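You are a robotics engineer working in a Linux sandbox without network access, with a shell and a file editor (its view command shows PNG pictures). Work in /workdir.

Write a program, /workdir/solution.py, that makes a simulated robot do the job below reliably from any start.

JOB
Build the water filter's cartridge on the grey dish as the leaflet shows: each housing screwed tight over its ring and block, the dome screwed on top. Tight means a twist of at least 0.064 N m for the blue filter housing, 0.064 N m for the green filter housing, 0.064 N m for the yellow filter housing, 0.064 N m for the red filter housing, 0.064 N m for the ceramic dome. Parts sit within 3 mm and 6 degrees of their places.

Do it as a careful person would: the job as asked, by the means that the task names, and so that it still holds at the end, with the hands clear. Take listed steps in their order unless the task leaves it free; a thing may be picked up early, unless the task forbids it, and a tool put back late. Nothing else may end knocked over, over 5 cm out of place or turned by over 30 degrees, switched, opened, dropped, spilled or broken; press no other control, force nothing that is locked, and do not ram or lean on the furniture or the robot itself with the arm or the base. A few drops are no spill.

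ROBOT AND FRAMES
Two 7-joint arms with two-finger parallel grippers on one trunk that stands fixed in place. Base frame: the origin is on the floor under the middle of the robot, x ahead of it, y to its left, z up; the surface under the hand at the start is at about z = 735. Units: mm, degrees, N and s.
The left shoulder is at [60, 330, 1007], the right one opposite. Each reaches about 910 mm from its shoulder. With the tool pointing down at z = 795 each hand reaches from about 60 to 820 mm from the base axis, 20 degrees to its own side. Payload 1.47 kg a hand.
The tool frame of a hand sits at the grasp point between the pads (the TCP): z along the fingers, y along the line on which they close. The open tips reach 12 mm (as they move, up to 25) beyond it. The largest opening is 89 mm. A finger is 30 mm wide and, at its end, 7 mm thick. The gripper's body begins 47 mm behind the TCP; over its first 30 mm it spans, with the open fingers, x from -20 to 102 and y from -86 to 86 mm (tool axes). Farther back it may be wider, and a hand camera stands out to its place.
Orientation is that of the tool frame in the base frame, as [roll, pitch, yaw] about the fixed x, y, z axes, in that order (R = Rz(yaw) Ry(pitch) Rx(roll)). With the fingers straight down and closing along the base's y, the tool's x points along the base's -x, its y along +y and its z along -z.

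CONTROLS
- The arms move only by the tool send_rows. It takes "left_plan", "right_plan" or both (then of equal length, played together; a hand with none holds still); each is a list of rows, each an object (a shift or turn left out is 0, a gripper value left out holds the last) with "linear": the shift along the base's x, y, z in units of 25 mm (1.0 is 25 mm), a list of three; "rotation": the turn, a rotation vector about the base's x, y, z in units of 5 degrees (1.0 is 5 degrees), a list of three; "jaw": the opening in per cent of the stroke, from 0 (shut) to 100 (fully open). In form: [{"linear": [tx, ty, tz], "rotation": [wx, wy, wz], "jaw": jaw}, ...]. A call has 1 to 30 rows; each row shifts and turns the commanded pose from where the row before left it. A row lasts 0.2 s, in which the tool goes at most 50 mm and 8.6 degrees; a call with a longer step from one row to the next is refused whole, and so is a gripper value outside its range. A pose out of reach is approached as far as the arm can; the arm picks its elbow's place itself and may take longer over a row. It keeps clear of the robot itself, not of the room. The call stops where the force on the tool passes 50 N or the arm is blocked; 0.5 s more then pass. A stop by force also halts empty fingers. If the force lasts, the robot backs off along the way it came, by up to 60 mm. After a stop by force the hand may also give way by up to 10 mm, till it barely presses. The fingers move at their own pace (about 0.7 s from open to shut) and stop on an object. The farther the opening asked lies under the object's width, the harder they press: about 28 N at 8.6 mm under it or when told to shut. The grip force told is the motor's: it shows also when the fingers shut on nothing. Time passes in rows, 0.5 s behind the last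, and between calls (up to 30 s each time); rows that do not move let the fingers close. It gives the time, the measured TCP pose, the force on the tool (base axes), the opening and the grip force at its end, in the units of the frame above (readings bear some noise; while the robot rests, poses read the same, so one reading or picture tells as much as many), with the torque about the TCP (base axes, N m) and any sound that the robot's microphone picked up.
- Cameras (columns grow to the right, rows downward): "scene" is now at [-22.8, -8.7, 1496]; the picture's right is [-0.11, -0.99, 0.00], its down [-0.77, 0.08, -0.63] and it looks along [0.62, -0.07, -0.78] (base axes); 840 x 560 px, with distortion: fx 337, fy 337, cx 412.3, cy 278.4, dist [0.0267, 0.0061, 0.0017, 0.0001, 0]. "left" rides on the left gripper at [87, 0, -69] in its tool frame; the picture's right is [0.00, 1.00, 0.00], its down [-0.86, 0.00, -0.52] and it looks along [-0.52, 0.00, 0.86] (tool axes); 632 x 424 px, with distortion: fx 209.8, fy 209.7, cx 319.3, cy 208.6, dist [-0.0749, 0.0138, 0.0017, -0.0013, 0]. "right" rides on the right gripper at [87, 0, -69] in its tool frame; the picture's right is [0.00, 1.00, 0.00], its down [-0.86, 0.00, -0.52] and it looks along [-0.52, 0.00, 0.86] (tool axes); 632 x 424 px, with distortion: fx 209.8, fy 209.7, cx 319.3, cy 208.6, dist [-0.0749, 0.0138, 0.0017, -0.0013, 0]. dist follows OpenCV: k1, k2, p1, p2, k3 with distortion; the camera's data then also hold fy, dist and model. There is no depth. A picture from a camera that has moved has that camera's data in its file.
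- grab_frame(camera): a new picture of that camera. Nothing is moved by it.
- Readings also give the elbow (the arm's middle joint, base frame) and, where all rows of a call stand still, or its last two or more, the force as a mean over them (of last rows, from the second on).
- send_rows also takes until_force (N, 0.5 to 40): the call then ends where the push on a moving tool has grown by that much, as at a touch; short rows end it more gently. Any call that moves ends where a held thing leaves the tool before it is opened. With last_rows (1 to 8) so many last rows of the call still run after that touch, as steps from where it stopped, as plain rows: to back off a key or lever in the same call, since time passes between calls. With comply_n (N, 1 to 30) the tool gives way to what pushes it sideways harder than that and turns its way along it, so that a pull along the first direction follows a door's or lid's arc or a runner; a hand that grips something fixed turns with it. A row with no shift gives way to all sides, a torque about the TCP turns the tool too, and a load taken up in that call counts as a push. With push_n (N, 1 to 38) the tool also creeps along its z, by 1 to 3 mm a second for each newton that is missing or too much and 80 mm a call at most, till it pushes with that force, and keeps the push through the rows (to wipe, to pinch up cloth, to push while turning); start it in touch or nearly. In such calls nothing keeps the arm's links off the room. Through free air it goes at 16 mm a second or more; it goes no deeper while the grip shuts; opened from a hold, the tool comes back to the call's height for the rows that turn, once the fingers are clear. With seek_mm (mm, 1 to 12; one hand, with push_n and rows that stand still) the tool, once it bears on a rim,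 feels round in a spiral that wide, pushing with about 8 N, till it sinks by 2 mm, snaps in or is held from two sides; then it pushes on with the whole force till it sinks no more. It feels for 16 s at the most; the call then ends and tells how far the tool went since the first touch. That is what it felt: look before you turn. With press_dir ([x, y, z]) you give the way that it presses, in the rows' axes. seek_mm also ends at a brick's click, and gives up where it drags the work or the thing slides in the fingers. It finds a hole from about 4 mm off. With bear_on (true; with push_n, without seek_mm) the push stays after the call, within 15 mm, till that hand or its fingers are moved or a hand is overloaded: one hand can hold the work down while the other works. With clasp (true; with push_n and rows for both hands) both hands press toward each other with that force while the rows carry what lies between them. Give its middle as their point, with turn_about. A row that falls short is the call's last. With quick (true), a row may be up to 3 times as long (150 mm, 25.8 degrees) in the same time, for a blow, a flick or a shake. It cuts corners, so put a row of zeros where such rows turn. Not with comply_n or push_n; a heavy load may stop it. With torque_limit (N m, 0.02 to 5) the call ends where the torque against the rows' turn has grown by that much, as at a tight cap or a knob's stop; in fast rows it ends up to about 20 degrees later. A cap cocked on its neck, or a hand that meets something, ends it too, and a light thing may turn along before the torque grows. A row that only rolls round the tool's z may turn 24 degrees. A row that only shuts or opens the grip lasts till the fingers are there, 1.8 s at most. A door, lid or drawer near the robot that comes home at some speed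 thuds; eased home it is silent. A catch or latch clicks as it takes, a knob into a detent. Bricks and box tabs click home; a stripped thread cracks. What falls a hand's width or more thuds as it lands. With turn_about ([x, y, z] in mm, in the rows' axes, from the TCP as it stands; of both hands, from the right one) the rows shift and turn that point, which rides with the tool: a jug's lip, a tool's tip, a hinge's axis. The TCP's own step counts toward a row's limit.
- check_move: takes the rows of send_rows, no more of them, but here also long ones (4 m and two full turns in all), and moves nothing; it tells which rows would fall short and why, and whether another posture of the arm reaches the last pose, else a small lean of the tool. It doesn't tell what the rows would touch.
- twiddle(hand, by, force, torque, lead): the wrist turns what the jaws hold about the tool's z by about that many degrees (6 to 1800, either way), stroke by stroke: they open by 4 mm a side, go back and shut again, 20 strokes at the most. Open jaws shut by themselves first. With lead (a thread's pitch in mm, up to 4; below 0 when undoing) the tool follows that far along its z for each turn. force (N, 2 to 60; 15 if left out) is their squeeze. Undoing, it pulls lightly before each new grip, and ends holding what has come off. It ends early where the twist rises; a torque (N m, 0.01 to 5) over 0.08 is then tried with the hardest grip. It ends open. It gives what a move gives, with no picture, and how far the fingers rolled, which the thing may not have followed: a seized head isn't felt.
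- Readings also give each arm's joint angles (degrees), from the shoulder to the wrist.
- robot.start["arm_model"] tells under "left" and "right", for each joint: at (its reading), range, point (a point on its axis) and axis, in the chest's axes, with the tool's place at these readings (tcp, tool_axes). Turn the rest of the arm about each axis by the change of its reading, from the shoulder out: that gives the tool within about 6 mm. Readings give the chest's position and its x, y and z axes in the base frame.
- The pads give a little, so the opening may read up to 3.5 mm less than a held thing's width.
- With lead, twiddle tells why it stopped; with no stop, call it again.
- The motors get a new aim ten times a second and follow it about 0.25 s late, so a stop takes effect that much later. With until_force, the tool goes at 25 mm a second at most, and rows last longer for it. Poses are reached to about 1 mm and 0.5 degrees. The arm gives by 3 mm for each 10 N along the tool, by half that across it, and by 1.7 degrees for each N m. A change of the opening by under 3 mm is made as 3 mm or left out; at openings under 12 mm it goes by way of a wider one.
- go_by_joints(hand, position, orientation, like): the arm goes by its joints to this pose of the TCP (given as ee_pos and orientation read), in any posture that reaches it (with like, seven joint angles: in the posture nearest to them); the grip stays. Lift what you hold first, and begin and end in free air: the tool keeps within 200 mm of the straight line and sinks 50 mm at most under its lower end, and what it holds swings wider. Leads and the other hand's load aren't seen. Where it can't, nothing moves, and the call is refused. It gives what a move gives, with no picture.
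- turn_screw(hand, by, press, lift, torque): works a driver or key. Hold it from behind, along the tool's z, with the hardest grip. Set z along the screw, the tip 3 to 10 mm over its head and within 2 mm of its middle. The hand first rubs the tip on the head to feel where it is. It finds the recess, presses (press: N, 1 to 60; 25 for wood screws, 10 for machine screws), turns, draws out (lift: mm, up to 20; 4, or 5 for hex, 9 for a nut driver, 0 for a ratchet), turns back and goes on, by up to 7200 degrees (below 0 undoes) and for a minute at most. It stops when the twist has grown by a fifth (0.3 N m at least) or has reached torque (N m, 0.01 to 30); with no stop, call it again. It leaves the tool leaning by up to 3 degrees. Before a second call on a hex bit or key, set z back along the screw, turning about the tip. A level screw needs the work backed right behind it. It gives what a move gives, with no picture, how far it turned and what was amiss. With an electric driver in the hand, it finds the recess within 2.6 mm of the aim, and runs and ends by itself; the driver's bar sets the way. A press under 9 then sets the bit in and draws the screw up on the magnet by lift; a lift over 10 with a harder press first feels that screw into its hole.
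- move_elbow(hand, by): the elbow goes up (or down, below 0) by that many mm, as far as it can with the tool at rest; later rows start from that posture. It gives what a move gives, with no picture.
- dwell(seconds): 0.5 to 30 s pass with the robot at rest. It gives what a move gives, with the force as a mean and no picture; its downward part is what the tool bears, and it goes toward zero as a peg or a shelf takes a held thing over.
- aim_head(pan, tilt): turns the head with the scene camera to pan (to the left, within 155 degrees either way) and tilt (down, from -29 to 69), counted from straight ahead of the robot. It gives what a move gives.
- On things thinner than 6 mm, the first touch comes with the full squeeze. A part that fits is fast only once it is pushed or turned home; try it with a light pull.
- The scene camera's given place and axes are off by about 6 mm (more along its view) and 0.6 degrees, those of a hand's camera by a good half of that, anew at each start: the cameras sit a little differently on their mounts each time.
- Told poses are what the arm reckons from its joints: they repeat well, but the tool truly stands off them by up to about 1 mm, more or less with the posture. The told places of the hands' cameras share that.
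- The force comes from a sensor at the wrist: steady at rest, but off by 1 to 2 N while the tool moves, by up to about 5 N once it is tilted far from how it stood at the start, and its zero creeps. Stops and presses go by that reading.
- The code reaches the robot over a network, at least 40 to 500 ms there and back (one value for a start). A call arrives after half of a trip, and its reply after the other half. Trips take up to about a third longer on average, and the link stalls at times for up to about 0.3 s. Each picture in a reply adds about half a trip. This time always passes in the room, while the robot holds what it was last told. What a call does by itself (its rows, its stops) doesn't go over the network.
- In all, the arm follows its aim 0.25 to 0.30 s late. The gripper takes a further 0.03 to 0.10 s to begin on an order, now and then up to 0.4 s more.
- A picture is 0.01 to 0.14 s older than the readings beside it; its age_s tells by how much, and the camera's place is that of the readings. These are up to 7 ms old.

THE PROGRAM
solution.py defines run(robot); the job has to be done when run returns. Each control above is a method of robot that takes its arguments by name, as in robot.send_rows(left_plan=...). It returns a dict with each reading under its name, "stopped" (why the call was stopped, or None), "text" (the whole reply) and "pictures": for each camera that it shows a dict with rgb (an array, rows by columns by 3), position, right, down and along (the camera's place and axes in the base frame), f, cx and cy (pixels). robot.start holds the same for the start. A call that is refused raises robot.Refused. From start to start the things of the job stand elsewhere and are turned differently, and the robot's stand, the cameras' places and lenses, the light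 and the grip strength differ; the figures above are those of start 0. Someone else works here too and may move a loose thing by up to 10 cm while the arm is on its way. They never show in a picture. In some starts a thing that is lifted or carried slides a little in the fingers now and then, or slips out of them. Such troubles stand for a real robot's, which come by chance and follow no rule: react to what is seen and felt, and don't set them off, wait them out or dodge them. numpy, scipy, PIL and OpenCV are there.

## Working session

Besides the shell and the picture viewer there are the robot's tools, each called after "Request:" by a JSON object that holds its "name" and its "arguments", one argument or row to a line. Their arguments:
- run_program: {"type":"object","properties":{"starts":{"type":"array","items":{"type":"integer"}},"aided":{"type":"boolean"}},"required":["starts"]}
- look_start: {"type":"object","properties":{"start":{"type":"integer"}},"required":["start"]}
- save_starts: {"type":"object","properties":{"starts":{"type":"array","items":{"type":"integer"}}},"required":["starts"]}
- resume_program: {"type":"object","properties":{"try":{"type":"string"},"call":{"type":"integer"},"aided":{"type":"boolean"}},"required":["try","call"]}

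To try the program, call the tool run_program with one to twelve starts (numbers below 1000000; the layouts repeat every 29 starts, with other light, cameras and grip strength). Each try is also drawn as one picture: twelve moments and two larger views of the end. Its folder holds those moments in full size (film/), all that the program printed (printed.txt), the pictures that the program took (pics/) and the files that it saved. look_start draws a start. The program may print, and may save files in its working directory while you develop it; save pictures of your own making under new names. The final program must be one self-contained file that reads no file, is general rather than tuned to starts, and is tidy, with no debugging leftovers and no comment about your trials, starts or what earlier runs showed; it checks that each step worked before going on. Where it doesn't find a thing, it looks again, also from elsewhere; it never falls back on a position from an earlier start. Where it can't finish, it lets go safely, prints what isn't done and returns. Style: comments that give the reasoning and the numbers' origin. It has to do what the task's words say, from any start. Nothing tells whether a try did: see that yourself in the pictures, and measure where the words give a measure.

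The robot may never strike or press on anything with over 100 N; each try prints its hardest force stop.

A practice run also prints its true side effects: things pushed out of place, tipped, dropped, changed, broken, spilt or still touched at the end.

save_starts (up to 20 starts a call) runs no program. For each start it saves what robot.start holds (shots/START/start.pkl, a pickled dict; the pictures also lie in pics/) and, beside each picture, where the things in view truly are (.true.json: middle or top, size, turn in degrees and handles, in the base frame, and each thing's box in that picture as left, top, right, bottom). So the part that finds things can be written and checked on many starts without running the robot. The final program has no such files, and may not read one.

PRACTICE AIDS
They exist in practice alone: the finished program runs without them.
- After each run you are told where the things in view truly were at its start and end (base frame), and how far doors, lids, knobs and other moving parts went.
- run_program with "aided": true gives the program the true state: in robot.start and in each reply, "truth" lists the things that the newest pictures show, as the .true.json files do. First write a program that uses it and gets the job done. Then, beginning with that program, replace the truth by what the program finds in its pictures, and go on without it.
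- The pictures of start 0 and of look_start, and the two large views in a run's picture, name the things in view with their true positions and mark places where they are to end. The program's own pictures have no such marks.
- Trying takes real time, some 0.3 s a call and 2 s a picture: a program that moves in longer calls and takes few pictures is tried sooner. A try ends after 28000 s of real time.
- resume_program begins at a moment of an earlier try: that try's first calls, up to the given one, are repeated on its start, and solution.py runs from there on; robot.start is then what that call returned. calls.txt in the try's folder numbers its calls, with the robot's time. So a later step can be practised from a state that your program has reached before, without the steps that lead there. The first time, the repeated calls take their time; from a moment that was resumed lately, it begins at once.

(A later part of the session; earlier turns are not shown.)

```bash
cd /workdir && cat src/a_parts.py src/b_*.py
```

```text
"""Build the water filter's cartridge on the grey dish.

Every part is a body of revolution of known size, so one model (its circles and its walls) serves
to find it on the table, to measure it in the fingers and to keep the hand clear of it. A part is
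looked at from close by before it is gripped; over the stack, part and neck are measured in one and
the same picture, so that what is left of the camera's error cancels. Heights are then felt, and
tightness is read from the wrist's torque. Units: mm, degrees, N, N m.
"""
import copy
import itertools
from dataclasses import dataclass, field, replace
from functools import partial

import cv2
import numpy as np
from scipy.spatial.transform import Rotation

UP = np.array([0., 0., 1.])
WORK_AREA = np.array([[230., -690.], [960., 690.]])      # the table top between its side tables
TABLE = 735.0            # height of the work surface, from the brief
STRAY = 130.0            # a thing is sought this far from its last place: it may be moved by 100

# Heights measured on the parts in calibrated close-up pictures.
RING_HEIGHT, RING_WALL = 5.0, 3.5
BLOCK_HEIGHT = 25.0
NECK_HEIGHT = 12.0       # every neck stands this far over the floor that bears ring and block
DISH_FLOOR = 16.0
HOUSING_FLOOR = 26.0
RAIL_HEIGHT = 14.0       # the drainer's rails, on which the rings lie
RING_SEAT = 5.35         # a tight housing's foot stands this far over the floor
THREAD_PITCH = 3.0       # a housing rests one turn, that is one pitch, over its seat

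# The leaflet is an A3 sheet on a prop, leaning back by 27 degrees.
LEAFLET_HALF, LEAFLET_HEIGHT, LEAFLET_DEPTH, LEAFLET_SLOPE = 210.0, 265.0, 193.0, 0.505


class Trouble(Exception):
    """A step did not work; the message says what was seen or felt."""


def unit(vector):
    return vector / np.maximum(np.linalg.norm(vector, axis=-1, keepdims=True), 1e-9)


def turn(vector):
    """Matrix of a rotation vector given in degrees."""
    return cv2.Rodrigues(np.radians(np.asarray(vector, float)))[0]


def angle_between(first, second):
    return np.degrees(np.arccos(np.clip(first @ second, -1, 1)))


def tipping(first, second):
    """The shortest turn that takes one direction into another."""
    return turn(angle_between(first, second) * unit(np.cross(first, second) + [1e-7, 0, 0]))


def spokes(angles):
    """Level unit vectors at these angles (radians)."""
    return np.stack([np.cos(angles), np.sin(angles), 0 * angles], -1)


def around(count):
    return spokes(np.arange(count) * 2 * np.pi / count)


# ------------------------------------------------------------------------------------ the parts

@dataclass(eq=False)
class Part:
    """A body of revolution. Profiles are (radius, height over the foot)."""
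    name: str
    kind: str
    colour: tuple      # log red/green, log blue/green and log green, less those of the table's wood
    hull: list         # circles whose envelope is its outline
    paint: list        # circles that show its colour from above
    circles: list      # creases and colour borders
    walls: list        # smooth stretches of the profile, seen as edges where they turn away
    tubes: list        # its matter, as (inner radius, outer radius, bottom, top)
    speckle: float = 0.0
    foot: np.ndarray = None
    axis: np.ndarray = field(default_factory=UP.copy)

    @property
    def radius(self):
        return max(r for r, _ in self.hull)

    @property
    def height(self):
        return max(z for _, z in self.hull)

    @property
    def threaded(self):
        return self.kind in ('housing', 'dome')

    def skin(self, foot, axis):
        """Points that span the part when it is there."""
        rims = np.vstack([r * around(12) + z * UP for r, z in self.hull])
        return foot + rims @ tipping(UP, axis).T


def make_dish():
    top = DISH_FLOOR + NECK_HEIGHT
    return Part('filter dish', 'dish', (-.15, .23, -.03),
                hull=[(71.5, 0), (71.5, 19), (26.5, top)], paint=[(42, 16), (55, 16)],
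                circles=[(25.8, 27.9), (23.1, 27.6), (26.4, 16.1), (71.7, 18.9), (65.6, 20.6),
                         (71.7, 4.1)],
                walls=[],
                tubes=[(0, 71.7, 0, DISH_FLOOR), (65.6, 70, 0, 20.8), (23.1, 25.8, 0, 27.8)])


def make_ring(name, radius, colour):
    inner = radius - RING_WALL
    return Part(name, 'ring', colour,
                hull=[(radius, 0), (radius, RING_HEIGHT)], paint=[(radius - RING_WALL / 2, 3)],
                circles=[(r, z) for r in (radius, inner) for z in (0.6, RING_HEIGHT - 0.6)],
                walls=[], tubes=[(inner, radius, 0.6, RING_HEIGHT - 0.5)])


def make_block(name, radius, colour, speckle=0.0):
    top = BLOCK_HEIGHT
    return Part(name, 'block', colour,
                hull=[(radius, 0), (radius, top)], paint=[(.25 * radius, top), (.55 * radius, top)],
                circles=[(radius - .4, .5), (radius - .6, top - .5)],
                walls=[[(radius, 2), (radius, top - 2)]],
                tubes=[(0, radius - .6, 0, top - .5)], speckle=speckle)


def make_housing(name, radius, colour):
    top, neck, bore = HOUSING_FLOOR + NECK_HEIGHT, radius - 6, radius - 9
    return Part(name, 'housing', colour,
                hull=[(radius, 0), (radius, HOUSING_FLOOR), (neck, top)],
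                paint=[(radius - 3, HOUSING_FLOOR), (neck - 1.5, top), (bore - 5, top)],
                circles=[(neck - .7, 37.9), (bore - .3, 37.7), (radius - .4, 25.8),
                         (radius - .1, 21.5), (radius - .1, 6.3), (radius - .1, 0)],
                walls=[[(radius - .1, 1), (radius - .1, 25)]],
                tubes=[(0, radius - .3, 0, 25.8), (bore - .3, neck - .7, 0, 37.8)])


def make_dome():
    cap = [(20 * np.cos(a), 24 + 18 * np.sin(a)) for a in np.radians(np.arange(0, 91, 10))]
    return Part('ceramic dome', 'dome', (-.07, .10, .26),
                hull=[(21, 0), (21, 12.5)] + cap[1::2], paint=[(4, 32), (10, 30)],
                circles=[(17, 0), (21, 0), (21, 12.5)],
                walls=[[(21, 1), (21, 12)], [(20, 14)] + cap],
                tubes=[(0, 21, 0, 12.5), (0, 19.5, 0, 27)], speckle=.003)


def leaflet_steps():
    """The parts in the leaflet's order: ring, block and housing for each stage, then the dome."""
    stages = [('blue', 30.0, (-.40, .63, -.70), 'mineral stone', (-.03, .05, -.01), .024),
              ('green', 27.5, (-.56, -.22, -.48), 'coral sand', (-.09, .15, .30), .008),
              ('yellow', 25.0, (.07, -.72, -.25), 'carbon', (-.115, .22, -1.0), 0.0),
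              ('red', 22.5, (.74, .11, -1.1), 'resin', (.30, -.49, -.13), 0.0)]
    steps = []
    for hue, radius, colour, medium, tint, speckle in stages:
        steps += [make_ring(f'{hue} sealing ring', radius + .5, colour),
                  make_block(f'{medium} block', radius - 7.5, tint, speckle),
                  make_housing(f'{hue} filter housing', radius, colour)]
    return steps + [make_dome()]


# ------------------------------------------------------------------------------------- pictures

def finger_tip(width):
    """How far the tips reach beyond the TCP: they ride on 55 mm links, 12 mm out when open."""
    return np.sqrt(55 ** 2 - (width / 2 - 9) ** 2) - 30.0


def corners(xs, ys, zs):
    return np.array([(x, y, z) for x in xs for y in ys for z in zs], float)


def smooth(image, spread):
    return cv2.GaussianBlur(image, (0, 0), spread)


def sample(image, pixels):
    """Bilinear samples at pixels (n, m, 2); zero outside the image."""
    return cv2.remap(image, pixels.astype(np.float32), None, cv2.INTER_LINEAR)


class View:
    """A picture of a hand's camera, with the hand itself masked out."""

    def __init__(self, shot, mount, tcp, tool, width):
        self.shot, self.mount = shot, mount
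        self.rgb = smooth(shot['rgb'].astype(np.float32), 0.7)
        self.free = np.pad(np.ones_like(self.rgb[3:-3, 3:-3, 0]), 3)
        gap, tip = width / 2, finger_tip(width)
        for side in ([1, 1, 1], [1, -1, 1]):
            pad = corners((-15, 15), (gap + 1, gap + 11), (tip - 38, tip))
            links = np.vstack([corners((-18, 18), (gap, gap + 18), (tip - 40,)),
                               corners((-20, 20), (0, 70), (-55,))])
            for solid in (pad, links):
                self.hide(tcp + (solid * side) @ tool.T)
        self.hide(tcp + corners((-20, 40), (-45, 45), (-50, -80)) @ tool.T)

    def unmasked(self):
        """The same view with the fingers left in: they do not hide what they hold between them."""
        view = copy.copy(self)
        view.free = np.ones_like(self.free)
        return view

    def without(self, *solids):
        """The same view with these solids, each spanned by points, masked out too."""
        view = copy.copy(self)
        view.free = self.free.copy()
        for points in solids:
            view.hide(points)
        return view

    def hide(self, points):
        outline = cv2.convexHull(np.clip(self.project(points), -3000, 3000).astype(np.int32))
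        cv2.fillConvexPoly(self.free, outline, 0)
        cv2.polylines(self.free, [outline], True, 0, 6)

    def frame(self, mount=None):
        """Axes and place of the camera, set right by the mount's shift (mm) and turn (degrees)."""
        mount = self.mount if mount is None else mount
        axes = np.array([self.shot[key] for key in ('right', 'down', 'along')])
        return turn(mount[3:]) @ axes, self.shot['position'] + mount[:3] @ axes

    def project(self, points, mount=None):
        axes, origin = self.frame(mount)
        local = (points - origin) @ axes.T
        depth = np.maximum(local[..., 2], 1.0)
        x, y = local[..., 0] / depth, local[..., 1] / depth
        k1, k2, p1, p2, k3 = self.shot.get('dist', np.zeros(5))
        r2 = np.minimum(x * x + y * y, 5.0)       # the lens model holds only inside the picture
        gain = 1 + r2 * (k1 + r2 * (k2 + r2 * k3)) + 2 * np.clip(p1 * y + p2 * x, -.1, .1)
        focal = np.array([self.shot['f'], self.shot.get('fy', self.shot['f'])])
        return (focal * np.stack([x * gain + p2 * r2, y * gain + p1 * r2], -1)
                + [self.shot['cx'], self.shot['cy']])


def edge_field(image, floor, surround):
    """Cosine and sine of twice the edge's normal angle, scaled by the slopes within surround (px)
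    and fading where these are under floor."""
    across, down = (cv2.Sobel(image, -1, *order, scale=1 / 8) for order in ((1, 0), (0, 1)))
    xx, yy, xy = (smooth((a * b).sum(2), 0.6)
                  for a, b in ((across, across), (down, down), (across, down)))
    energy = smooth(xx + yy, surround) + floor ** 2
    return np.dstack([xx - yy, 2 * xy]) / energy[..., None]


def doubled(normals):
    return np.stack([normals[..., 0] ** 2 - normals[..., 1] ** 2,
                     2 * normals[..., 0] * normals[..., 1]], -1)


def grid(area, step):
    ticks = [np.arange(*span, step) for span in area.T]
    return np.stack(np.meshgrid(*ticks), -1).astype(np.float32)


class TableMap:
    """A view laid flat on the table, in colours counted from those of the wood around."""
    STEP = 1.5         # about the size of a pixel in the survey pictures

    def __init__(self, view, area):
        self.corner = area[0] - 100
        self.camera = (view.frame()[1] - TABLE * UP).astype(np.float32)
        places = grid(area + [[-100], [100]], self.STEP)
        pixels = view.project(np.dstack([places, np.full(places.shape[:2], TABLE)]))
        self.free = (sample(view.free, pixels) > .99).astype(np.float32)
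        log = np.log(sample(view.rgb, pixels) + 6)
        colour = np.dstack([log[..., 0] - log[..., 1], log[..., 2] - log[..., 1], log[..., 1]])
        on_table = (self.free > 0) & ((places > WORK_AREA[0]) & (places < WORK_AREA[1])).all(2)
        if on_table.any():
            colour -= np.median(colour[on_table], 0)
        # Shadows and sheen vary slowly: take them out with a wide mean over wood-like cells.
        wood = (on_table & (np.abs(colour) < (.07, .10, .6)).all(2)).astype(np.float32)
        wide = cv2.blur(cv2.blur(np.dstack([colour * wood[..., None], wood]), (61, 61)), (61, 61))
        self.colour = colour - wide[..., :3] / (wide[..., 3:] + .01)
        self.edges = edge_field(self.colour * np.float32([2, 2, 1]), .03, .4) * self.free[..., None]
        light = self.colour[..., 2]
        ripple = smooth(light, 0.8) - smooth(light, 1.8)       # the size of a block's grains
        self.ripple = smooth(np.abs(ripple - smooth(ripple, 2)), 1.5)

    def cells(self, places, height):
        """Where points that stand this high over the table show in the map."""
        spread = self.camera[2] / np.maximum(self.camera[2] - height, 1)
        return (self.camera[:2] + (places - self.camera[:2]) * spread - self.corner) / self.STEP

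    def likeness(self, part, shade=0.0):
        """From 0 to 1 for each cell: how well it matches the part's colour and speckle.
        It may be darker by shade."""
        wanted = np.float32(part.colour)
        strength = np.hypot(*wanted[:2])
        hue = wanted[:2] / strength
        off = (cv2.blur(self.colour, (5, 5)) if part.speckle else self.colour) - wanted
        off[..., 2] -= np.clip(off[..., 2], -shade, 0)
        # Blur and glare wash a colour out far more than they change its hue.
        misfit = ((off[..., :2] @ hue / (.02 + .3 * strength)) ** 2
                  + (off[..., :2] @ [hue[1], -hue[0]] / (.025 + .15 * strength)) ** 2
                  + (off[..., 2] / (.12 + .5 * strength)) ** 2)
        if part.speckle:
            misfit += (np.log(self.ripple / part.speckle + 1e-3) / .7) ** 2
        return np.exp(-misfit / 2).astype(np.float32) * self.free

    def evidence(self, part, places, lift):
        """Score (outline times colour) of the part standing at each place, and the view's weight
        there: that grows with the share of the outline in sight and with the sight's steepness."""
        ways = around(28)[:, :2].astype(np.float32)
        outline = seen = paint = painted = 0
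        middles = [self.cells(places, z + lift) for _, z in part.hull]
        sizes = [r / self.STEP * self.camera[2] / (self.camera[2] - z - lift) for r, z in part.hull]
        likeness = self.likeness(part)
        for way in ways:
            outermost = np.argmax([m @ way + r for m, r in zip(middles, sizes)], 0)
            rim = np.choose(outermost[..., None], [m + r * way for m, r in zip(middles, sizes)])
            outline = outline + sample(self.edges, rim) @ doubled(way)
            seen = seen + sample(self.free, rim)
            for r, z in part.paint:
                spot = self.cells(places + r * way, z + lift)
                paint, painted = paint + sample(likeness, spot), painted + sample(self.free, spot)
        score = np.maximum(outline, 0) / (seen + 1) * np.sqrt(paint / (painted + 1))
        if part.kind == 'ring':      # a housing has the same colour, but is not hollow
            score *= 1 - sample(cv2.blur(likeness, (15, 15)), middles[0])
        steepness = 1 / (1 + ((places - self.camera[:2]) ** 2).sum(2) / self.camera[2] ** 2)
        return score, np.clip(2 * seen / len(ways) - 1, 0, 1) * steepness ** 3

    def evidence_tipped(self, part, likeness, middles, axes):
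        """The same for poses of any tilt, given by middles (over the table) and axes."""
        middles, axes, ways = middles[:, None], axes[:, None], around(28)[:, :2]
        rays = middles - self.camera
        # The outline is made of the hull's farthest points in each direction across the ray.
        outward = np.dstack([ways + 0 * rays[..., :1],
                             (rays[..., :2] * ways).sum(2) / -rays[..., 2]])
        along = (outward * axes).sum(2, keepdims=True)
        radial = unit(outward - along * axes)
        hull = np.array(part.hull) - (0, part.height / 2)
        farthest = (np.dstack([(outward * radial).sum(2), along]) @ hull.T).argmax(2)
        r, z = np.split(hull[farthest], 2, 2)

        def cells(*shares):
            points = np.hstack([middles + share * (r * radial + z * axes) for share in shares])
            return self.cells(points[..., :2], points[..., 2:])

        rim = cells(1)
        inside = cells(1 - 2.3 / part.radius) if part.kind == 'ring' else cells(.3, .7)
        seen = sample(self.free, rim).sum(1)
        outline = (sample(self.edges, rim) * doubled(ways)).sum((1, 2)) / (seen + 1)
        paint, spill = (sample(likeness, spots).sum(1) / (sample(self.free, spots).sum(1) + 1)
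                        for spots in (inside, cells(1.2)))
        score = np.maximum(outline, 0) * np.sqrt(paint) * (1 - spill)
        return score, np.clip(2 * seen / len(ways) - .7, 0, 1)


def find_parts(views, parts, area, step):
    """The parts that the views show upright within the area, as {part: (score, foot)}."""
    maps = [TableMap(view, area) for view in views]
    places = grid(area, step)
    peaks = []
    for part in parts:
        for lift in (0, RAIL_HEIGHT) if part.kind == 'ring' else (0,):
            total, weights = 0, .03
            for table in maps:
                score, weight = table.evidence(part, places, lift)
                # Views may disagree by a few mm, so each also counts in the cells next to it.
                total = total + weight * (.2 * score + .8 * cv2.dilate(score, np.ones((3, 3))))
                weights = weights + weight
            total = total / weights
            for _ in range(3):
                best = np.unravel_index(total.argmax(), total.shape)
                peaks.append((float(total[best]), part, np.r_[places[best], TABLE + lift]))
                total[np.linalg.norm(places - places[best], axis=2) < 2 * part.radius] = 0
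    found = {}
    for score, part, foot in sorted(peaks, key=lambda peak: -peak[0]):
        taken = any(np.linalg.norm((foot - other_foot)[:2]) < .7 * (part.radius + other.radius)
                    for other, (_, other_foot) in found.items())
        if score > .12 and part not in found and not taken:
            found[part] = (score, foot)
    return found


def find_leaflet(views):
    """Middle of the leaflet's foot line: where its outline has paper inside and wood outside."""
    places = grid(np.array([[560., -480.], [920., 480.]]), 4)       # the table's far half
    spots = []
    for inset in (-18, -10, -4, 4, 10, 18):
        rise = max(inset, 0)
        spots += [(inset + rise * (LEAFLET_SLOPE - 1), y, rise, inset)
                  for y in range(-190, 191, 20)]
        spots += [(z * LEAFLET_SLOPE, side * (LEAFLET_HALF - inset), z, inset)
                  for z in range(5, 70, 10) for side in (1, -1)]
    total = 0
    for table in (TableMap(view, WORK_AREA) for view in views):
        # Neutral paper lies about 0.15 from the wood, towards less red and more blue.
        neutral = np.clip(table.colour[..., :2] @ np.float32([-.5, .86]) / .12, 0, 1)
        paper = (neutral - .5) * table.free
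        for x, y, z, inset in spots:
            total = total + np.sign(inset) * sample(paper, table.cells(places + [x, y], z))
    return np.r_[places[np.unravel_index(total.argmax(), total.shape)], TABLE]
```

```bash
cd /workdir && cat src/c_fit.py src/d_arm.py src/e_grip.py
```

```text
# ------------------------------------------------------------------- measuring by a part's edges

def visible_edges(part, eye):
    """Points and tangents of the edges seen from eye, all in the part's own frame."""
    points, tangents = [], []
    for r, z in part.circles:
        ways = around(72)
        points.append(r * ways + z * UP)
        tangents.append(np.cross(UP, ways))
    for wall in map(np.array, part.walls):
        run = np.r_[0, np.linalg.norm(np.diff(wall, axis=0), axis=1).cumsum()]
        r, z = (np.interp(np.arange(0, run[-1], 1.0), run, values) for values in wall.T)
        slope = np.gradient(r) / np.gradient(z)
        cosine = (r + slope * (eye[2] - z)) / (np.hypot(*eye[:2]) + 1e-6)     # where rays graze it
        r, z, slope, cosine = (values[np.abs(cosine) < 1, None] for values in (r, z, slope, cosine))
        for side in (1, -1):
            ways = spokes(np.arctan2(eye[1], eye[0]) + side * np.arccos(cosine[:, 0]))
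            points.append(r * ways + z * UP)
            tangents.append(unit(np.cross(ways - slope * UP, eye - points[-1])))
    points, tangents = np.vstack(points), np.vstack(tangents)
    # A ring is too plain to show its creases: only those with nothing of it behind them count.
    depths = np.arange(-5 if part.kind == 'ring' else 1, 90, 1.0)
    rays = points[:, None] + unit(eye - points)[:, None] * depths[:, None]
    r, z = np.hypot(rays[..., 0], rays[..., 1]), rays[..., 2]
    shown = np.ones(len(points), bool)
    for inner, outer, bottom, top in part.tubes:
        shown &= ~((r > inner + .2) & (r < outer - .2) & (z > bottom) & (z < top - .2)).any(1)
    return points[shown], tangents[shown]


def best_overlay(view, overlays, normals, search):
    """Of these sets of pixels, each shifted by up to search px, the one that lies best on edges."""
    edges = edge_field(view.rgb, 3.0, 2.0)
    edges = (edges - .7 * smooth(edges, 2.5)) * view.free[..., None]     # wide slopes are shading
    shifts = grid(np.array([[-search] * 2, [search + 1] * 2]), 1).reshape(-1, 1, 2)
    tried = []
    for pixels in overlays:
        moved = pixels.astype(np.float32) + shifts
        scores = sample(edges, moved).reshape(len(shifts), -1) @ doubled(normals).ravel()
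        tried.append((scores.max(), moved[scores.argmax()].copy()))
    return max(tried, key=lambda entry: entry[0])[1]


class Fit:
    """A part's pose fitted to the edges in one or more views.

    The state is the foot's place, a turn about the part's own x and y, and the camera's mount.
    `leeway` gives the prior spread of each; a spread of zero keeps that value fixed.
    `support` is the share of the model's edges that the pictures show to within a pixel."""

    def __init__(self, views, part, foot, leeway, axis=UP, search=6):
        self.part, self.start_frame = part, tipping(UP, axis)
        self.state = prior = np.r_[foot, 0, 0, views[0].mount]
        leeway = np.r_[leeway, np.zeros(11 - len(leeway))]
        steps = np.diag(leeway)[leeway > 0]
        for stage, reach in enumerate((4, 3, 3, 2, 2, 2)):
            matches = [self.match(view, reach, 0 if stage else search) for view in views]
            strength = np.concatenate([match[-1] for match in matches])
            for again in range(3):
                errors = self.errors(matches, self.state)
                slopes = np.array([self.errors(matches, self.state + step / 100) - errors
                                   for step in steps]) * 100
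                # Neighbouring points share their errors, so ten of them count as one of 0.5 px.
                # After the first step, points that lie far off count ever less.
                doubt = (errors / (reach / 4 if stage or again else 30)) ** 2
                weights = .4 * strength / (1 + doubt)
                drift = (self.state - prior)[leeway > 0] / leeway[leeway > 0]
                self.state = self.state - np.linalg.solve(
                    slopes * weights @ slopes.T + np.eye(len(steps)),
                    slopes * weights @ errors + drift) @ steps
        self.foot, self.mount = self.state[:3], self.state[5:]
        self.axis = self.frame(self.state)[:, 2]
        self.support = (strength * np.exp(-errors ** 2)).sum() / ((strength > 0).sum() + 20)

    def frame(self, state):
        return self.start_frame @ turn([*state[3:5], 0])

    def pixels(self, view, points, state):
        return view.project(state[:3] + points @ self.frame(state).T, state[5:])

    def errors(self, matches, state):
        return np.concatenate([((self.pixels(view, points, state) - edges) * normals).sum(1)
                               for view, points, edges, normals, _ in matches])

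    def match(self, view, reach, search):
        """For each model point, the best edge within reach (px) along its normal."""
        eye = (view.frame(self.state[5:])[1] - self.state[:3]) @ self.frame(self.state)
        points, tangents = visible_edges(self.part, eye)
        pixels = self.pixels(view, points, self.state)
        along = unit(self.pixels(view, points + .1 * tangents, self.state) - pixels)
        normals = along[:, ::-1] * [1, -1]
        if search:       # first move the whole model, so that no point takes its neighbour's edge
            nearer = np.arange(-int(.7 * search), int(.7 * search) + 1) / 100
            overlays = [self.pixels(view, points + share * (eye - points.mean(0)), self.state)
                        for share in nearer]
            pixels = best_overlay(view, overlays, normals, search)
        offsets = np.arange(-reach - .75, reach + .76, .25)
        lines = pixels[:, None] + normals[:, None] * offsets[:, None]
        profile = np.mean([sample(view.rgb, lines + k * along[:, None]) for k in range(-2, 3)], 0)
        slope, offsets = np.linalg.norm(profile[:, 4:] - profile[:, :-4], axis=2), offsets[3:-3]
        before, here, after = slope[:, :-2], slope[:, 1:-1], slope[:, 2:]
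        merit = ((here >= before) & (here > after)) * here * np.exp(-(offsets / reach) ** 2)
        best = np.arange(len(points)), merit.argmax(1)
        bend = np.minimum(before[best] - 2 * here[best] + after[best], -1e-6)
        offset = offsets[best[1]] + np.clip((before[best] - after[best]) / bend, -1, 1) / 8
        strength = (merit[best] ** 2 + .01) / (merit[best] ** 2 + 4)     # 2 grey levels are grain
        strength *= sample(view.free, pixels[None])[0] > .99
        return view, points, pixels + normals * offset[:, None], normals, strength


def near(place, reach):
    """The square of the table within reach of a place."""
    return place[:2] + np.array([[-reach], [reach]], float)


def colour_cloud(maps, likes, part, area, level):
    """Places for the part's middle (with their height over the table) when it rests on the level
    or up to 32 mm higher, and how much of its colour shows there."""
    places, heights = grid(area, 4), level - TABLE + part.height / 2 + np.arange(0, 33, 8)
    blobs = [smooth(like, part.radius / TableMap.STEP / 2) for like in likes]
    shown = [sum(sample(blob, table.cells(places, z)) for table, blob in zip(maps, blobs))
             / (sum(sample(table.free, table.cells(places, z)) for table in maps) + .5)
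             for z in heights]
    points = [np.dstack([places, np.full(places.shape[:2], z)]) for z in heights]
    return np.reshape(points, (-1, 3)), np.ravel(shown).astype(float)


def find_fallen(views, part, place):
    """Score and fit of the part however it lies. For each way of lying, poses are drawn where its
    colour shows and the best are varied less and less; the fit to its edges then decides."""
    area = near(place, STRAY)
    maps = [TableMap(view, area) for view in views]
    # On its head the dome shows only its hollow, which is little more than half as bright.
    likes = [table.likeness(part, shade=.55 * (part.kind == 'dome')) for table in maps]
    points, shown = colour_cloud(maps, likes, part, area, place[2])
    odds = shown ** 3 + 1e-12
    hull = np.array(part.hull) - (0, part.height / 2)
    chance = np.random.default_rng(0)
    tilts = [17, 40, 90] + [120, 155] * part.threaded      # rings and blocks have no wrong way up
    seeds = [turn(tilt * way) @ UP for tilt in tilts for way in around(7)]
    results = []
    for seed in [UP] + seeds + [-UP] * part.threaded:
        tipped = int(abs(seed[2]) < 1)
        middles = points[chance.choice(len(points), 1500, p=odds / odds.sum())]
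        axes = np.tile(seed, (len(middles), 1))
        for keep, spread in ((80, 3), (50, 2), (30, 1.3), (20, .7), (1, 0)):
            depths = np.c_[np.hypot(axes[:, 0], axes[:, 1]), -axes[:, 2]] @ hull.T
            middles[:, 2] = np.maximum(middles[:, 2], depths.max(1))    # nothing is under the table
            scores, weights = np.stack([table.evidence_tipped(part, like, middles, axes)
                                        for table, like in zip(maps, likes)], 1)
            scores = (scores * weights).sum(0) / (weights.sum(0) + .3)
            best = np.argsort(-scores)[:keep].repeat(10)
            noise = spread * chance.normal(size=(2, len(best), 3))
            noise[:, ::10] = 0
            middles, axes = middles[best] + noise[0], unit(axes[best] + tipped * noise[1] / 30)
        foot, axis = middles[0] + TABLE * UP - axes[0] * part.height / 2, axes[0]
        for _ in range(2):
            fit = Fit(views, part, foot, [2, 2, 2] + [6, 6] * tipped, axis, search=0)
            foot, axis = fit.foot, fit.axis
        results.append((scores.max() ** .5 * fit.support, fit))
    return max(results, key=lambda result: result[0])


# ------------------------------------------------------------------------------------- the arms

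FULL_OPENING = 89.0


def wrapped(angle):
    return (angle + 180) % 360 - 180


def rotation_vector(matrix):
    return Rotation.from_matrix(matrix).as_rotvec(degrees=True)


def tool_axes(heading, lean):
    """Fingers down with the camera standing out towards heading; lean points them that way too."""
    way, lean = spokes(np.radians(heading)), np.radians(lean)
    x, z = way * np.cos(lean) + UP * np.sin(lean), way * np.sin(lean) - UP * np.cos(lean)
    return np.column_stack([x, np.cross(z, x), z])


def heading_of(tool):
    return np.degrees(np.arctan2(tool[0, 1], -tool[1, 1]))


def lean_of(tool):
    return np.degrees(np.arctan2(tool[2, 0], -tool[2, 2]))


class Arm:
    """One arm with its camera. Rows are relative, so it keeps track of the pose that was asked."""
    # Link lengths read from the arm model; the wrist joint lies behind the TCP and off its axis.
    UPPER_ARM, FOREARM, WRIST_BEHIND, WRIST_ASIDE = 298.0, 351.0, 247.0, 76.0
    TWIST_LIMIT = 150.0       # the last joint ends at 175 degrees
    ROW_TURN = 8.0            # a row may turn 8.6 degrees

    def __init__(self, robot, side):
        self.robot, self.side = robot, side
        self.sign = 1 if side == 'left' else -1
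        self.shoulder = np.add(robot.start['arm_model'][side]['point'][0],
                               robot.start['chest position'])
        self.mount = np.zeros(6)
        self.read(robot.start)
        self.aim, self.aim_tool = self.tcp, self.tool

    def read(self, reply):
        self.tcp = np.array(reply[f'{self.side}_ee_pos'], float)
        angles = reply[f'{self.side}_orientation']
        self.tool = Rotation.from_euler('xyz', angles, degrees=True).as_matrix()
        self.width = reply[f'{self.side}_gripper_width']
        # In mm a row: a load is carried gently, lest it be flung far if it slips.
        self.pace = 25 if reply[f'{self.side}_grip_force'] > 5 else 40
        self.force = np.array(reply[f'{self.side}_ft_force'], float)
        self.torque = np.array(reply[f'{self.side}_torque'], float)
        self.elbow = np.array(reply[f'{self.side}_elbow'], float)

    def bearing(self, place):
        return np.degrees(np.arctan2(*(place - self.shoulder)[1::-1]))

    def twist(self, tcp, tool):
        """About the last joint's angle, which is zero with the camera away from the shoulder."""
        return wrapped(heading_of(tool) - self.bearing(tcp))

    def wrist(self, tcp, tool):
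        flange = tcp - self.WRIST_BEHIND * tool[:, 2]
        outward = (tcp - self.shoulder) * [1, 1, 0]
        return flange - self.WRIST_ASIDE * unit(outward - (outward @ tool[:, 2]) * tool[:, 2])

    def raised_elbow(self, tcp, tool):
        wrist = self.wrist(tcp, tool)
        inward, span = unit(self.shoulder - wrist), np.linalg.norm(self.shoulder - wrist)
        along = (span ** 2 + self.FOREARM ** 2 - self.UPPER_ARM ** 2) / (2 * span)
        along = min(along, self.FOREARM)
        return (wrist + along * inward
                + np.sqrt(self.FOREARM ** 2 - along ** 2) * unit(UP - inward[2] * inward))

    def bend(self, tcp, tool):
        """Degrees from the posture with upright upper arm and straight wrist, in which the arm
        cannot keep to a line. The joints' axes stand 10 and 12.7 degrees off the links' lines."""
        wrist, elbow = self.wrist(tcp, tool), self.raised_elbow(tcp, tool)
        hinge = unit(np.cross(UP, wrist - self.shoulder))
        return np.hypot(angle_between(turn(-10 * hinge) @ unit(elbow - self.shoulder), UP),
                        angle_between(turn(12.7 * hinge) @ unit(wrist - elbow), tool[:, 2]))

    def spare_reach(self, tcp, tool):
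        """How far the pose is from a stretched or a folded arm; below zero it is out of reach."""
        span = np.linalg.norm(self.wrist(tcp, tool) - self.shoulder)
        return min(self.UPPER_ARM + self.FOREARM - 8 - span, span - 170)

    def within_reach(self, tcp, tool):
        """The place, drawn towards the shoulder as far as is needed to reach it."""
        while self.spare_reach(tcp, tool) < 0 and np.linalg.norm((tcp - self.shoulder)[:2]) > 450:
            tcp = tcp + 3 * unit((self.shoulder - tcp) * [1, 1, 0])
        return tcp

    def body(self, tcp, tool, width):
        """Hand and forearm as balls: their middles and radii. The hand's sizes are the brief's."""
        gap, tip = width / 2, finger_tip(width)
        skin = np.vstack([corners((-15, 0, 15), (-gap - 7, -gap, gap, gap + 7), (tip,)),
                          corners((-15, 0, 15), (-gap - 13, gap + 13), (tip - 8, tip - 24)),
                          corners((-18, 18), (-gap - 24, gap + 24), (tip - 42,)),
                          corners((-20, 20), (-86, -43, 0, 43, 86), (-47, -77)),
                          corners((60, 102), (-45, 0, 45), (-47, -77, -110))])
        links = np.vstack([tcp - np.outer((130, 170, 210, 250), tool[:, 2]),
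                           np.linspace(self.wrist(tcp, tool), self.raised_elbow(tcp, tool), 9)])
        return (np.vstack([tcp + skin @ tool.T, links]),
                np.r_[np.zeros(len(skin)), np.full(len(links), 62.0)])

    def path(self, start, goal, step):
        """Poses on the straight way, turning the way round that the last joint allows."""
        (first, first_tool), (last, last_tool) = start, goal
        swing = UP * (self.twist(*goal) + self.bearing(last)
                      - self.twist(*start) - self.bearing(first))
        tilt = rotation_vector(turn(-swing) @ last_tool @ first_tool.T)
        count = np.ceil(max(np.linalg.norm(last - first) / step,
                            np.linalg.norm(swing + tilt) / self.ROW_TURN, 1e-6))
        return [(first + (last - first) * done, turn(swing * done) @ turn(tilt * done) @ first_tool)
                for done in np.arange(1, count + 1) / count]

    def route(self, start, goal, step):
        """The path, drawn in where a leaning hand that turns round would overstretch the arm."""
        return [(self.within_reach(tcp, tool), tool) for tcp, tool in self.path(start, goal, step)]

    def send(self, rows, **options):
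        """Send rows (in units of 25 mm and 5 degrees); returns why the arm stopped, or None."""
        reply = self.robot.send_rows(**{f'{self.side}_plan': rows}, **options)
        self.read(reply)
        return reply['stopped'] and reply['stopped'].split(': ', 1)[-1].split(';')[0]

    def follow(self, poses, **options):
        """Go through the poses. Returns why the arm stopped on the way, or None."""
        for begin in range(0, len(poses), 30):
            rows = []
            for tcp, tool in poses[begin:begin + 30]:
                rows.append({'linear': ((tcp - self.aim) / 25).tolist(),
                             'rotation': (rotation_vector(tool @ self.aim_tool.T) / 5).tolist()})
                self.aim, self.aim_tool = tcp, tool
            stopped = self.send(rows, **options)
            if stopped:
                self.aim, self.aim_tool = self.tcp, self.tool
                return stopped
        return None

    def go(self, *goals):
        """Go through free air by way of these poses."""
        for _ in range(3):
            legs = zip(((self.aim, self.aim_tool),) + goals, goals)
            stopped = self.follow([pose for leg in legs for pose in self.path(*leg, self.pace)])
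            if stopped:
                raise Trouble(f'the {self.side} arm was stopped: {stopped}')
            if (np.linalg.norm(self.tcp - self.aim) < 2.5
                    and np.linalg.norm(rotation_vector(self.tool @ self.aim_tool.T)) < 1):
                return
            self.aim, self.aim_tool, goals = self.tcp, self.tool, goals[-1:]
        raise Trouble(f'the {self.side} arm did not reach its pose')

    def trim(self, tcp):
        """Take out the mm or so by which the arm misses; returns the offset that this needs."""
        for _ in range(3):
            if np.abs(tcp - self.tcp).max() < .35:
                break
            self.go((self.aim + .7 * (tcp - self.tcp), self.aim_tool))     # short moves overshoot
        return self.aim - tcp

    def rise(self, height):
        self.go((self.within_reach(self.aim + height * UP, self.aim_tool), self.aim_tool))

    def feel(self, tcp, force, step):
        """Go slowly towards tcp; true if the hand met something on the way."""
        start, tool = self.aim, self.aim_tool
        stopped = self.follow(self.path((start, tool), (tcp, tool), step), until_force=force)
        if stopped:       # after a touch the asked pose stays on the line
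            way = unit(tcp - start)
            self.aim, self.aim_tool = start + way * (way @ (self.tcp - start)), tool
        return bool(stopped)

    def seek(self):
        """Feel round for the bore, so lightly that the dish is hardly dragged along."""
        self.send([{}] * 3, push_n=6, seek_mm=4, press_dir=[0, 0, -1])
        self.aim, self.aim_tool = self.tcp, self.tool

    def swing(self, centre, angle):
        """Turn the empty hand clockwise about an upright axis."""
        steps = np.linspace(0, angle, int(abs(angle) / self.ROW_TURN) + 2)[1:]
        stopped = self.follow([(centre + turned @ (self.aim - centre), turned @ self.aim_tool)
                               for turned in (turn(-step * UP) for step in steps)])
        if stopped:
            raise Trouble(f'the {self.side} arm was stopped: {stopped}')

    def wind(self, centre, angle, **options):
        """Turn what is gripped clockwise about an upright axis; returns how far. The hand presses
        down lightly to follow the thread, and gives way sideways so as not to drag the stack."""
        count, before = int(np.ceil(angle / 4)), self.twist(self.tcp, self.tool)
        pivot = (centre - self.tcp) * [1, 1, 0]
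        self.send([{'rotation': [0, 0, -angle / count / 5]}] * count, turn_about=pivot.tolist(),
                  comply_n=1, push_n=4, press_dir=[0, 0, -1], **options)
        self.aim, self.aim_tool = self.tcp, self.tool
        return before - self.twist(self.tcp, self.tool)

    def set_posture(self, tcp, tool):
        """Go by the joints to this pose with the elbow up, which rows do not keep."""
        like = [-self.sign * self.bearing(tcp), 25, 0, 95, 0, 60, self.sign * self.twist(tcp, tool)]
        try:
            self.read(self.robot.go_by_joints(
                hand=self.side, position=tcp.tolist(), like=[float(angle) for angle in like],
                orientation=Rotation.from_matrix(tool).as_euler('xyz', degrees=True).tolist()))
            self.aim, self.aim_tool = tcp, tool
        except self.robot.Refused:
            self.go((tcp, tool))

    def rest_pose(self):
        """Beside the work, out of the other arm's way."""
        return np.array([330., 520. * self.sign, 1000.]), tool_axes(35 * self.sign, 0)

    def jaw(self, width):
        self.send([{'jaw': float(np.clip(100 * width / FULL_OPENING, 0, 100))}])

    def look(self):
        self.send([{}])      # a picture is older than its readings, so come fully to rest first
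        shot = self.robot.grab_frame(camera=self.side)['pictures'][self.side]
        return View(shot, self.mount, self.tcp, self.tool, self.width)


# ---------------------------------------------------------------------------------------- grips

LEANS = (0, 12, 24, 35, 45)      # a leaning hand reaches farther
RING_LEAN = 33                   # upright, the tips' whole width would press its wall straight
# Leans, counted from its own axis, at which a part is taken that lies on its side or on its head.
# The first two leave it 18 degrees from upright at the end of the hand's range, the others lying.
RIGHTING_LEANS = (76, -50, 148, -122)
LEAN_RANGE = (-32, 58)           # beyond these the camera or the wrist comes near the table
HOVER = 55.0                     # over a grip: the tips clear the tallest part, the view is close
CLEARANCE = 12.5                 # open fingers are this much wider than the thing between them
SQUEEZE = 7.0                    # asking this much under a thing's width presses with about 20 N


def grip_width(part):
    return RING_WALL if part.kind == 'ring' else 2 * part.radius


def open_width(part):
    return grip_width(part) + CLEARANCE


def tip_pose(place, width, heading, lean, aside=0.0):
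    """The pose with the tips on either side of a place and their lowest corners level with it."""
    across = -13 * np.clip(lean / RING_LEAN, -1, 1)      # the place along the tips' 30 mm edge
    tool = tool_axes(heading, lean)
    edge = place + (15 - abs(across)) * np.sin(np.radians(abs(lean))) * UP
    return edge - tool @ [across, aside, finger_tip(width)], tool


def grip_pose(part, foot, heading, lean, side=0, axis=UP):
    """The tool's pose for gripping a part; heading and lean are counted in the part's own frame.

    A ring squashed across creeps out, so its wall is pinched (on the given side) with the lowest
    corners of leaning fingers. A block is held so high that the tips stay over the neck."""
    width = grip_width(part)
    if lean in RIGHTING_LEANS:       # the tips go 4 mm beyond the middle of its widest stretch
        tool = tool_axes(heading, lean)
        tcp = 12.5 * UP - (finger_tip(width) - 4) * tool[:, 2]
    else:
        lowest = {'ring': -0.5, 'block': NECK_HEIGHT + 2, 'housing': 4.0, 'dome': 3.0}[part.kind]
        aside = side * (part.radius - RING_WALL / 2)
        tcp, tool = tip_pose(lowest * UP, width, heading, lean, aside)
    frame = tipping(UP, axis)
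    return foot + frame @ tcp, frame @ tool


@dataclass
class Hold:
    """A part in the fingers: its foot and axis in the tool's frame, and the opening it keeps."""
    part: Part
    foot: np.ndarray
    axis: np.ndarray
    width: float

    @property
    def lean(self):
        """The hand's lean at which the part is upright."""
        return np.degrees(np.arctan2(self.axis[0], -self.axis[2]))

    def pose_for(self, foot, heading):
        """The tool's pose that has the part at foot, as upright as the hand can lean."""
        roll = -np.degrees(np.arcsin(self.axis[1])) * spokes(np.radians(heading))
        tool = turn(roll) @ tool_axes(heading, np.clip(self.lean, *LEAN_RANGE))
        return foot - tool @ self.foot, tool

    def place(self, tcp, tool):
        """The part's foot and axis in the room."""
        return tcp + tool @ self.foot, tool @ self.axis

    def skin(self, tcp, tool):
        return self.part.skin(*self.place(tcp, tool))
```

```bash
cd /workdir && cat src/f_bench.py
```

```text
# ------------------------------------------------------------- moving and looking over the table

SURVEY_LINES = (590, 400)        # over the middle of the table, then over its near part
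# Twist, lean and height of four views so unlike that they fix depth and the camera's mount.
VIEWPOINTS = ((0, 0, 130), (-70, 0, 70), (40, 30, 85), (70, 0, 70))


class Bench:
    """What is known of the table, and the moves and looks that rest on it."""

    def __init__(self, robot):
        self.robot = robot
        self.arms = [Arm(robot, side) for side in ('left', 'right')]
        self.arm = None              # the one at work; the other rests
        self.hold = None
        self.dish, self.loose = make_dish(), leaflet_steps()
        self.built = [self.dish]
        self.dish_lost = False
        self.leaflet = None
        self.drainer = []            # middles of discs that cover it

    def gaps(self, points, skip=(), stack_doubt=0.0):
        """From each point (rows) to each obstacle (columns)."""
        tubes = []
        for part in self.loose + self.built:
            if part.foot is not None and part not in skip:
                doubt = stack_doubt * (part in self.built)
                tubes += [(*part.foot[:2], inner - doubt if inner else -np.inf, outer + doubt,
                           part.foot[2] + top) for inner, outer, _, top in part.tubes]
        if not any(part.kind == 'ring' for part in skip):
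            tubes += [(*place, -np.inf, 50, TABLE + RAIL_HEIGHT) for place in self.drainer]
        x, y, inner, outer, top = np.reshape(tubes, (-1, 5)).T
        radial = np.hypot(points[:, :1] - x, points[:, 1:2] - y)
        gaps = np.max([radial - outer, inner - radial, points[:, 2:] - top], 0)
        if self.leaflet is None:
            return np.column_stack([gaps, np.full(len(points), np.inf)])
        x, y, z = (points - self.leaflet).T
        to_leaflet = np.max([(z * LEAFLET_SLOPE - x) / np.hypot(1, LEAFLET_SLOPE),
                             np.abs(y) - LEAFLET_HALF, z - LEAFLET_HEIGHT, x - LEAFLET_DEPTH], 0)
        return np.column_stack([gaps, to_leaflet - 10])       # it may stand askew

    def room(self, arm, pose, width, skip=(), stack_doubt=0.0):
        """From the arm, with what it holds, to each obstacle."""
        points, radii = arm.body(*pose, width)
        if self.hold:
            skin = self.hold.skin(*pose)
            points, radii = np.vstack([points, skin]), np.r_[radii, np.zeros(len(skin))]
        return (self.gaps(points, skip, stack_doubt) - radii[:, None]).min(0)

    def awkwardness(self, arm, pose, width, skip):
        """Zero for a pose with room all round and well within reach, over 100 for a doubtful one.
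        Places are known to about 4 mm, so a smaller gap costs far more than one under 15 mm."""
        tcp, tool = pose
        spare = min(arm.spare_reach(tcp, tool), arm.spare_reach(tcp + HOVER * UP, tool))
        lean = angle_between(tool[:, 2], -UP)
        if spare < 0 or abs(arm.twist(*pose)) > arm.TWIST_LIMIT - lean + 1:
            return np.inf
        room = self.room(arm, pose, width, skip)
        return (2 * max(20 - spare, 0) + 2 * max(35 - arm.bend(*pose), 0)
                + (2 * np.maximum(15 - room, 0) + 30 * np.maximum(4 - room, 0)).sum())

    def use(self, arm):
        if self.arm is not None and self.arm is not arm:
            self.travel(*self.arm.rest_pose())
        self.arm = arm

    def travel(self, tcp, tool):
        """Go up, across and down, so high that even a stack moved by 100 mm is cleared."""
        arm = self.arm
        for level in min(arm.aim[2], tcp[2]) + np.arange(0, 360, 15):
            ends = [(arm.within_reach(np.r_[place[:2], max(place[2], level)], axes), axes)
                    for place, axes in ((arm.aim, arm.aim_tool), (tcp, tool))]
            if all(self.room(arm, pose, arm.width, stack_doubt=100).min() > 15
                   for pose in arm.route(*ends, 15)):
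                break
        arm.go(ends[0], *arm.route(*ends, arm.pace))
        if not self.hold and np.linalg.norm(arm.elbow - arm.raised_elbow(*ends[1])) > 70:
            arm.rise(50)         # a move by the joints may sink that far
            arm.set_posture(arm.aim, tool)
            dev('elbow', None, None, arm.elbow - arm.raised_elbow(arm.aim, tool))  #DEV
        if np.linalg.norm(arm.aim - tcp) > .1:
            arm.go((tcp, tool))

    def look_from(self, tcp, tool):
        """A view from this pose, or from as near to it as reach and room allow."""
        tcp = self.arm.within_reach(tcp, tool)
        while self.room(self.arm, (tcp, tool), self.arm.width).min() < 20:
            tcp = self.arm.within_reach(tcp + 10 * UP, tool)
        self.travel(tcp, tool)
        return self.arm.look()

    def look_at(self, place, twist, lean, height):
        arm = self.arm
        tcp, heading = place + height * UP, arm.bearing(place)
        tool = tool_axes(heading + twist, lean)
        if np.linalg.norm((tcp - arm.shoulder)[:2]) > 690:     # too far for upright fingers
            tcp, tool = tcp + 15 * UP, tool_axes(heading + .6 * twist, 30)
        elif arm.spare_reach(tcp, tool) < 0:
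            tool = tool_axes(heading + twist, 0)
        return self.look_from(tcp, tool)

    def survey_views(self, ahead):
        """Four pictures across the table from 350 mm up, with the cameras looking straight down."""
        views = []
        for arm in sorted(self.arms, key=lambda arm: arm is not self.arm):
            self.use(arm)
            arm.jaw(0)
            views += [self.look_from(np.array([ahead, arm.sign * y, 985.]), tool_axes(0, 28))
                      for y in (350, 90)]
        return views

    def move_stack(self, foot):
        for part in self.built:
            part.foot = np.r_[foot[:2], TABLE if part is self.dish else part.foot[2]]

    def find_dish(self):
        """Look over the table till the dish shows; returns the views."""
        views = []
        for ahead in SURVEY_LINES:
            views += self.survey_views(ahead)
            found = find_parts(views, [self.dish], WORK_AREA, 4)
            if found:
                self.move_stack(found[self.dish][1])
                self.dish_lost = False
                return views
        raise Trouble('no dish in sight')

    def calibrate(self, arm):
        """Find how the camera truly sits on the hand, from four different views of the dish."""
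        self.use(arm)
        arm.jaw(FULL_OPENING)
        views = []
        for _ in range(3 * len(VIEWPOINTS)):
            view = self.look_at(self.dish.foot, *VIEWPOINTS[len(views)])
            found = find_parts([view], [self.dish], near(self.dish.foot, STRAY), 3)
            if not found:
                raise Trouble('the dish is not where it was seen')
            moved = np.linalg.norm(found[self.dish][1] - self.dish.foot) > 25
            self.dish.foot = found[self.dish][1]
            views = [] if moved else views + [view]
            if len(views) == len(VIEWPOINTS):
                # The spreads are the brief's for a hand camera, more along its view.
                fit = Fit(views, self.dish, self.dish.foot, [20, 20, 0, 0, 0, 4, 4, 8, .3, .3, .3],
                          search=25)
                dev('cal', self.dish, fit.foot, fit.support, fit.mount)  #DEV
                if fit.support > .62:      # a fit to the wrong circles explains only about half
                    arm.mount[:], self.dish.foot = fit.mount, fit.foot
                    return
                views = []
        raise Trouble(f'the views of the {arm.side} camera do not agree')

    def survey(self):
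        """Set the cameras right and note where everything stands."""
        views = self.find_dish()
        self.leaflet = find_leaflet(views)
        for arm in reversed(self.arms):
            self.calibrate(arm)
        self.leaflet = find_leaflet(views)       # the views share the mounts, now set right
        dev('leaflet', None, self.leaflet)  #DEV
        found = find_parts(views, [self.dish] + self.loose, WORK_AREA, 3)
        for part in self.loose:
            _, part.foot = found.get(part, (0, None))
            dev('seen', part, part.foot, _)  #DEV
        self.drainer = [part.foot[:2] + (0, shift) for part in self.loose for shift in (-22, 22)
                        if part.kind == 'ring' and part.foot is not None]
        return True

    def measure_stack(self, view, part, foot, axis):
        """Update the stack's place from the dish, whose circles are the largest and plainest; the
        part at foot may hide some of them. Returns whether it still stands where it stood."""
        if part.kind != 'ring':
            view = view.without(part.skin(foot, axis))
        model = replace(self.dish, tubes=[
            (inner, outer, other.foot[2] - TABLE + bottom, other.foot[2] - TABLE + top)
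            for other in self.built for inner, outer, bottom, top in other.tubes])
        before = self.dish.foot
        found = find_parts([view], [self.dish], near(before, STRAY), 3)
        guesses = [before] + [place for _, place in found.values()]
        fit = max((Fit([view], model, guess, [5, 5], search=8) for guess in guesses),
                  key=lambda fit: fit.support)
        dev('stack', self.dish, fit.foot, fit.support, fit=fit)  #DEV
        if fit.support < .45:        # the hand's shadow blurs some edges, but not most of them
            self.dish_lost = True
            raise Trouble('the dish is not where it was seen')
        self.move_stack(fit.foot)
        return np.linalg.norm(fit.foot - before) < 10

    def likely_places(self, part, last_place, others):
        """Where to look for a lost part: where it was last, where the table shows it upright,
        and then wherever its colour shows."""
        if last_place is not None:
            yield last_place
        views = [view for ahead in SURVEY_LINES for view in self.survey_views(ahead)]
        found = find_parts(views, [self.dish] + self.loose, WORK_AREA, 3)
        if part in found:
            yield np.r_[found[part][1][:2], TABLE]
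        area = WORK_AREA + [[-40, -100], [40, 100]]       # it may have rolled to the very edge
        sheet = corners((0,), (-LEAFLET_HALF - 10, LEAFLET_HALF + 10), (0, LEAFLET_HEIGHT))
        sheet[:, 0] = sheet[:, 2] * LEAFLET_SLOPE - 10
        decoys = others + [self.leaflet + sheet]          # the leaflet pictures all the parts
        decoys += [other.skin(other.foot, UP) for other in self.built[1:]]
        maps = [TableMap(view.without(*decoys), area) for view in views]
        likes = [table.likeness(part) for table in maps]
        points, shown = colour_cloud(maps, likes, part, area, TABLE)
        for _ in range(3):
            peak = points[shown.argmax()]
            yield np.r_[peak[:2], TABLE]
            shown[np.linalg.norm(points - peak, axis=1) < 100] = 0

    def search(self, part, last_place):
        """Find a lost part, and measure from four sides how it lies."""
        others = [other.skin(other.foot, other.axis) for other in self.loose
                  if other.foot is not None and other.kind != 'ring']
        for place in self.likely_places(part, last_place, others):
            self.use(min(self.arms, key=lambda arm: np.linalg.norm(place - arm.shoulder)))
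            self.arm.jaw(FULL_OPENING)
            views = [self.look_at(place + 35 * UP, *viewpoint).without(*others)
                     for viewpoint in VIEWPOINTS]
            score, fit = find_fallen(views, part, place)
            dev('fallen', part, None, score, place, fit.foot + fit.axis * part.height / 2 - SPY[0].T.get(part.name, {'centre': 0})['centre'], angle_between(fit.axis, UP), fit=fit)  #DEV
            if score > .28:      # more than bare wood or another part can give
                part.foot, part.axis = fit.foot, fit.axis
                return
        raise Trouble('it is not in sight')
```

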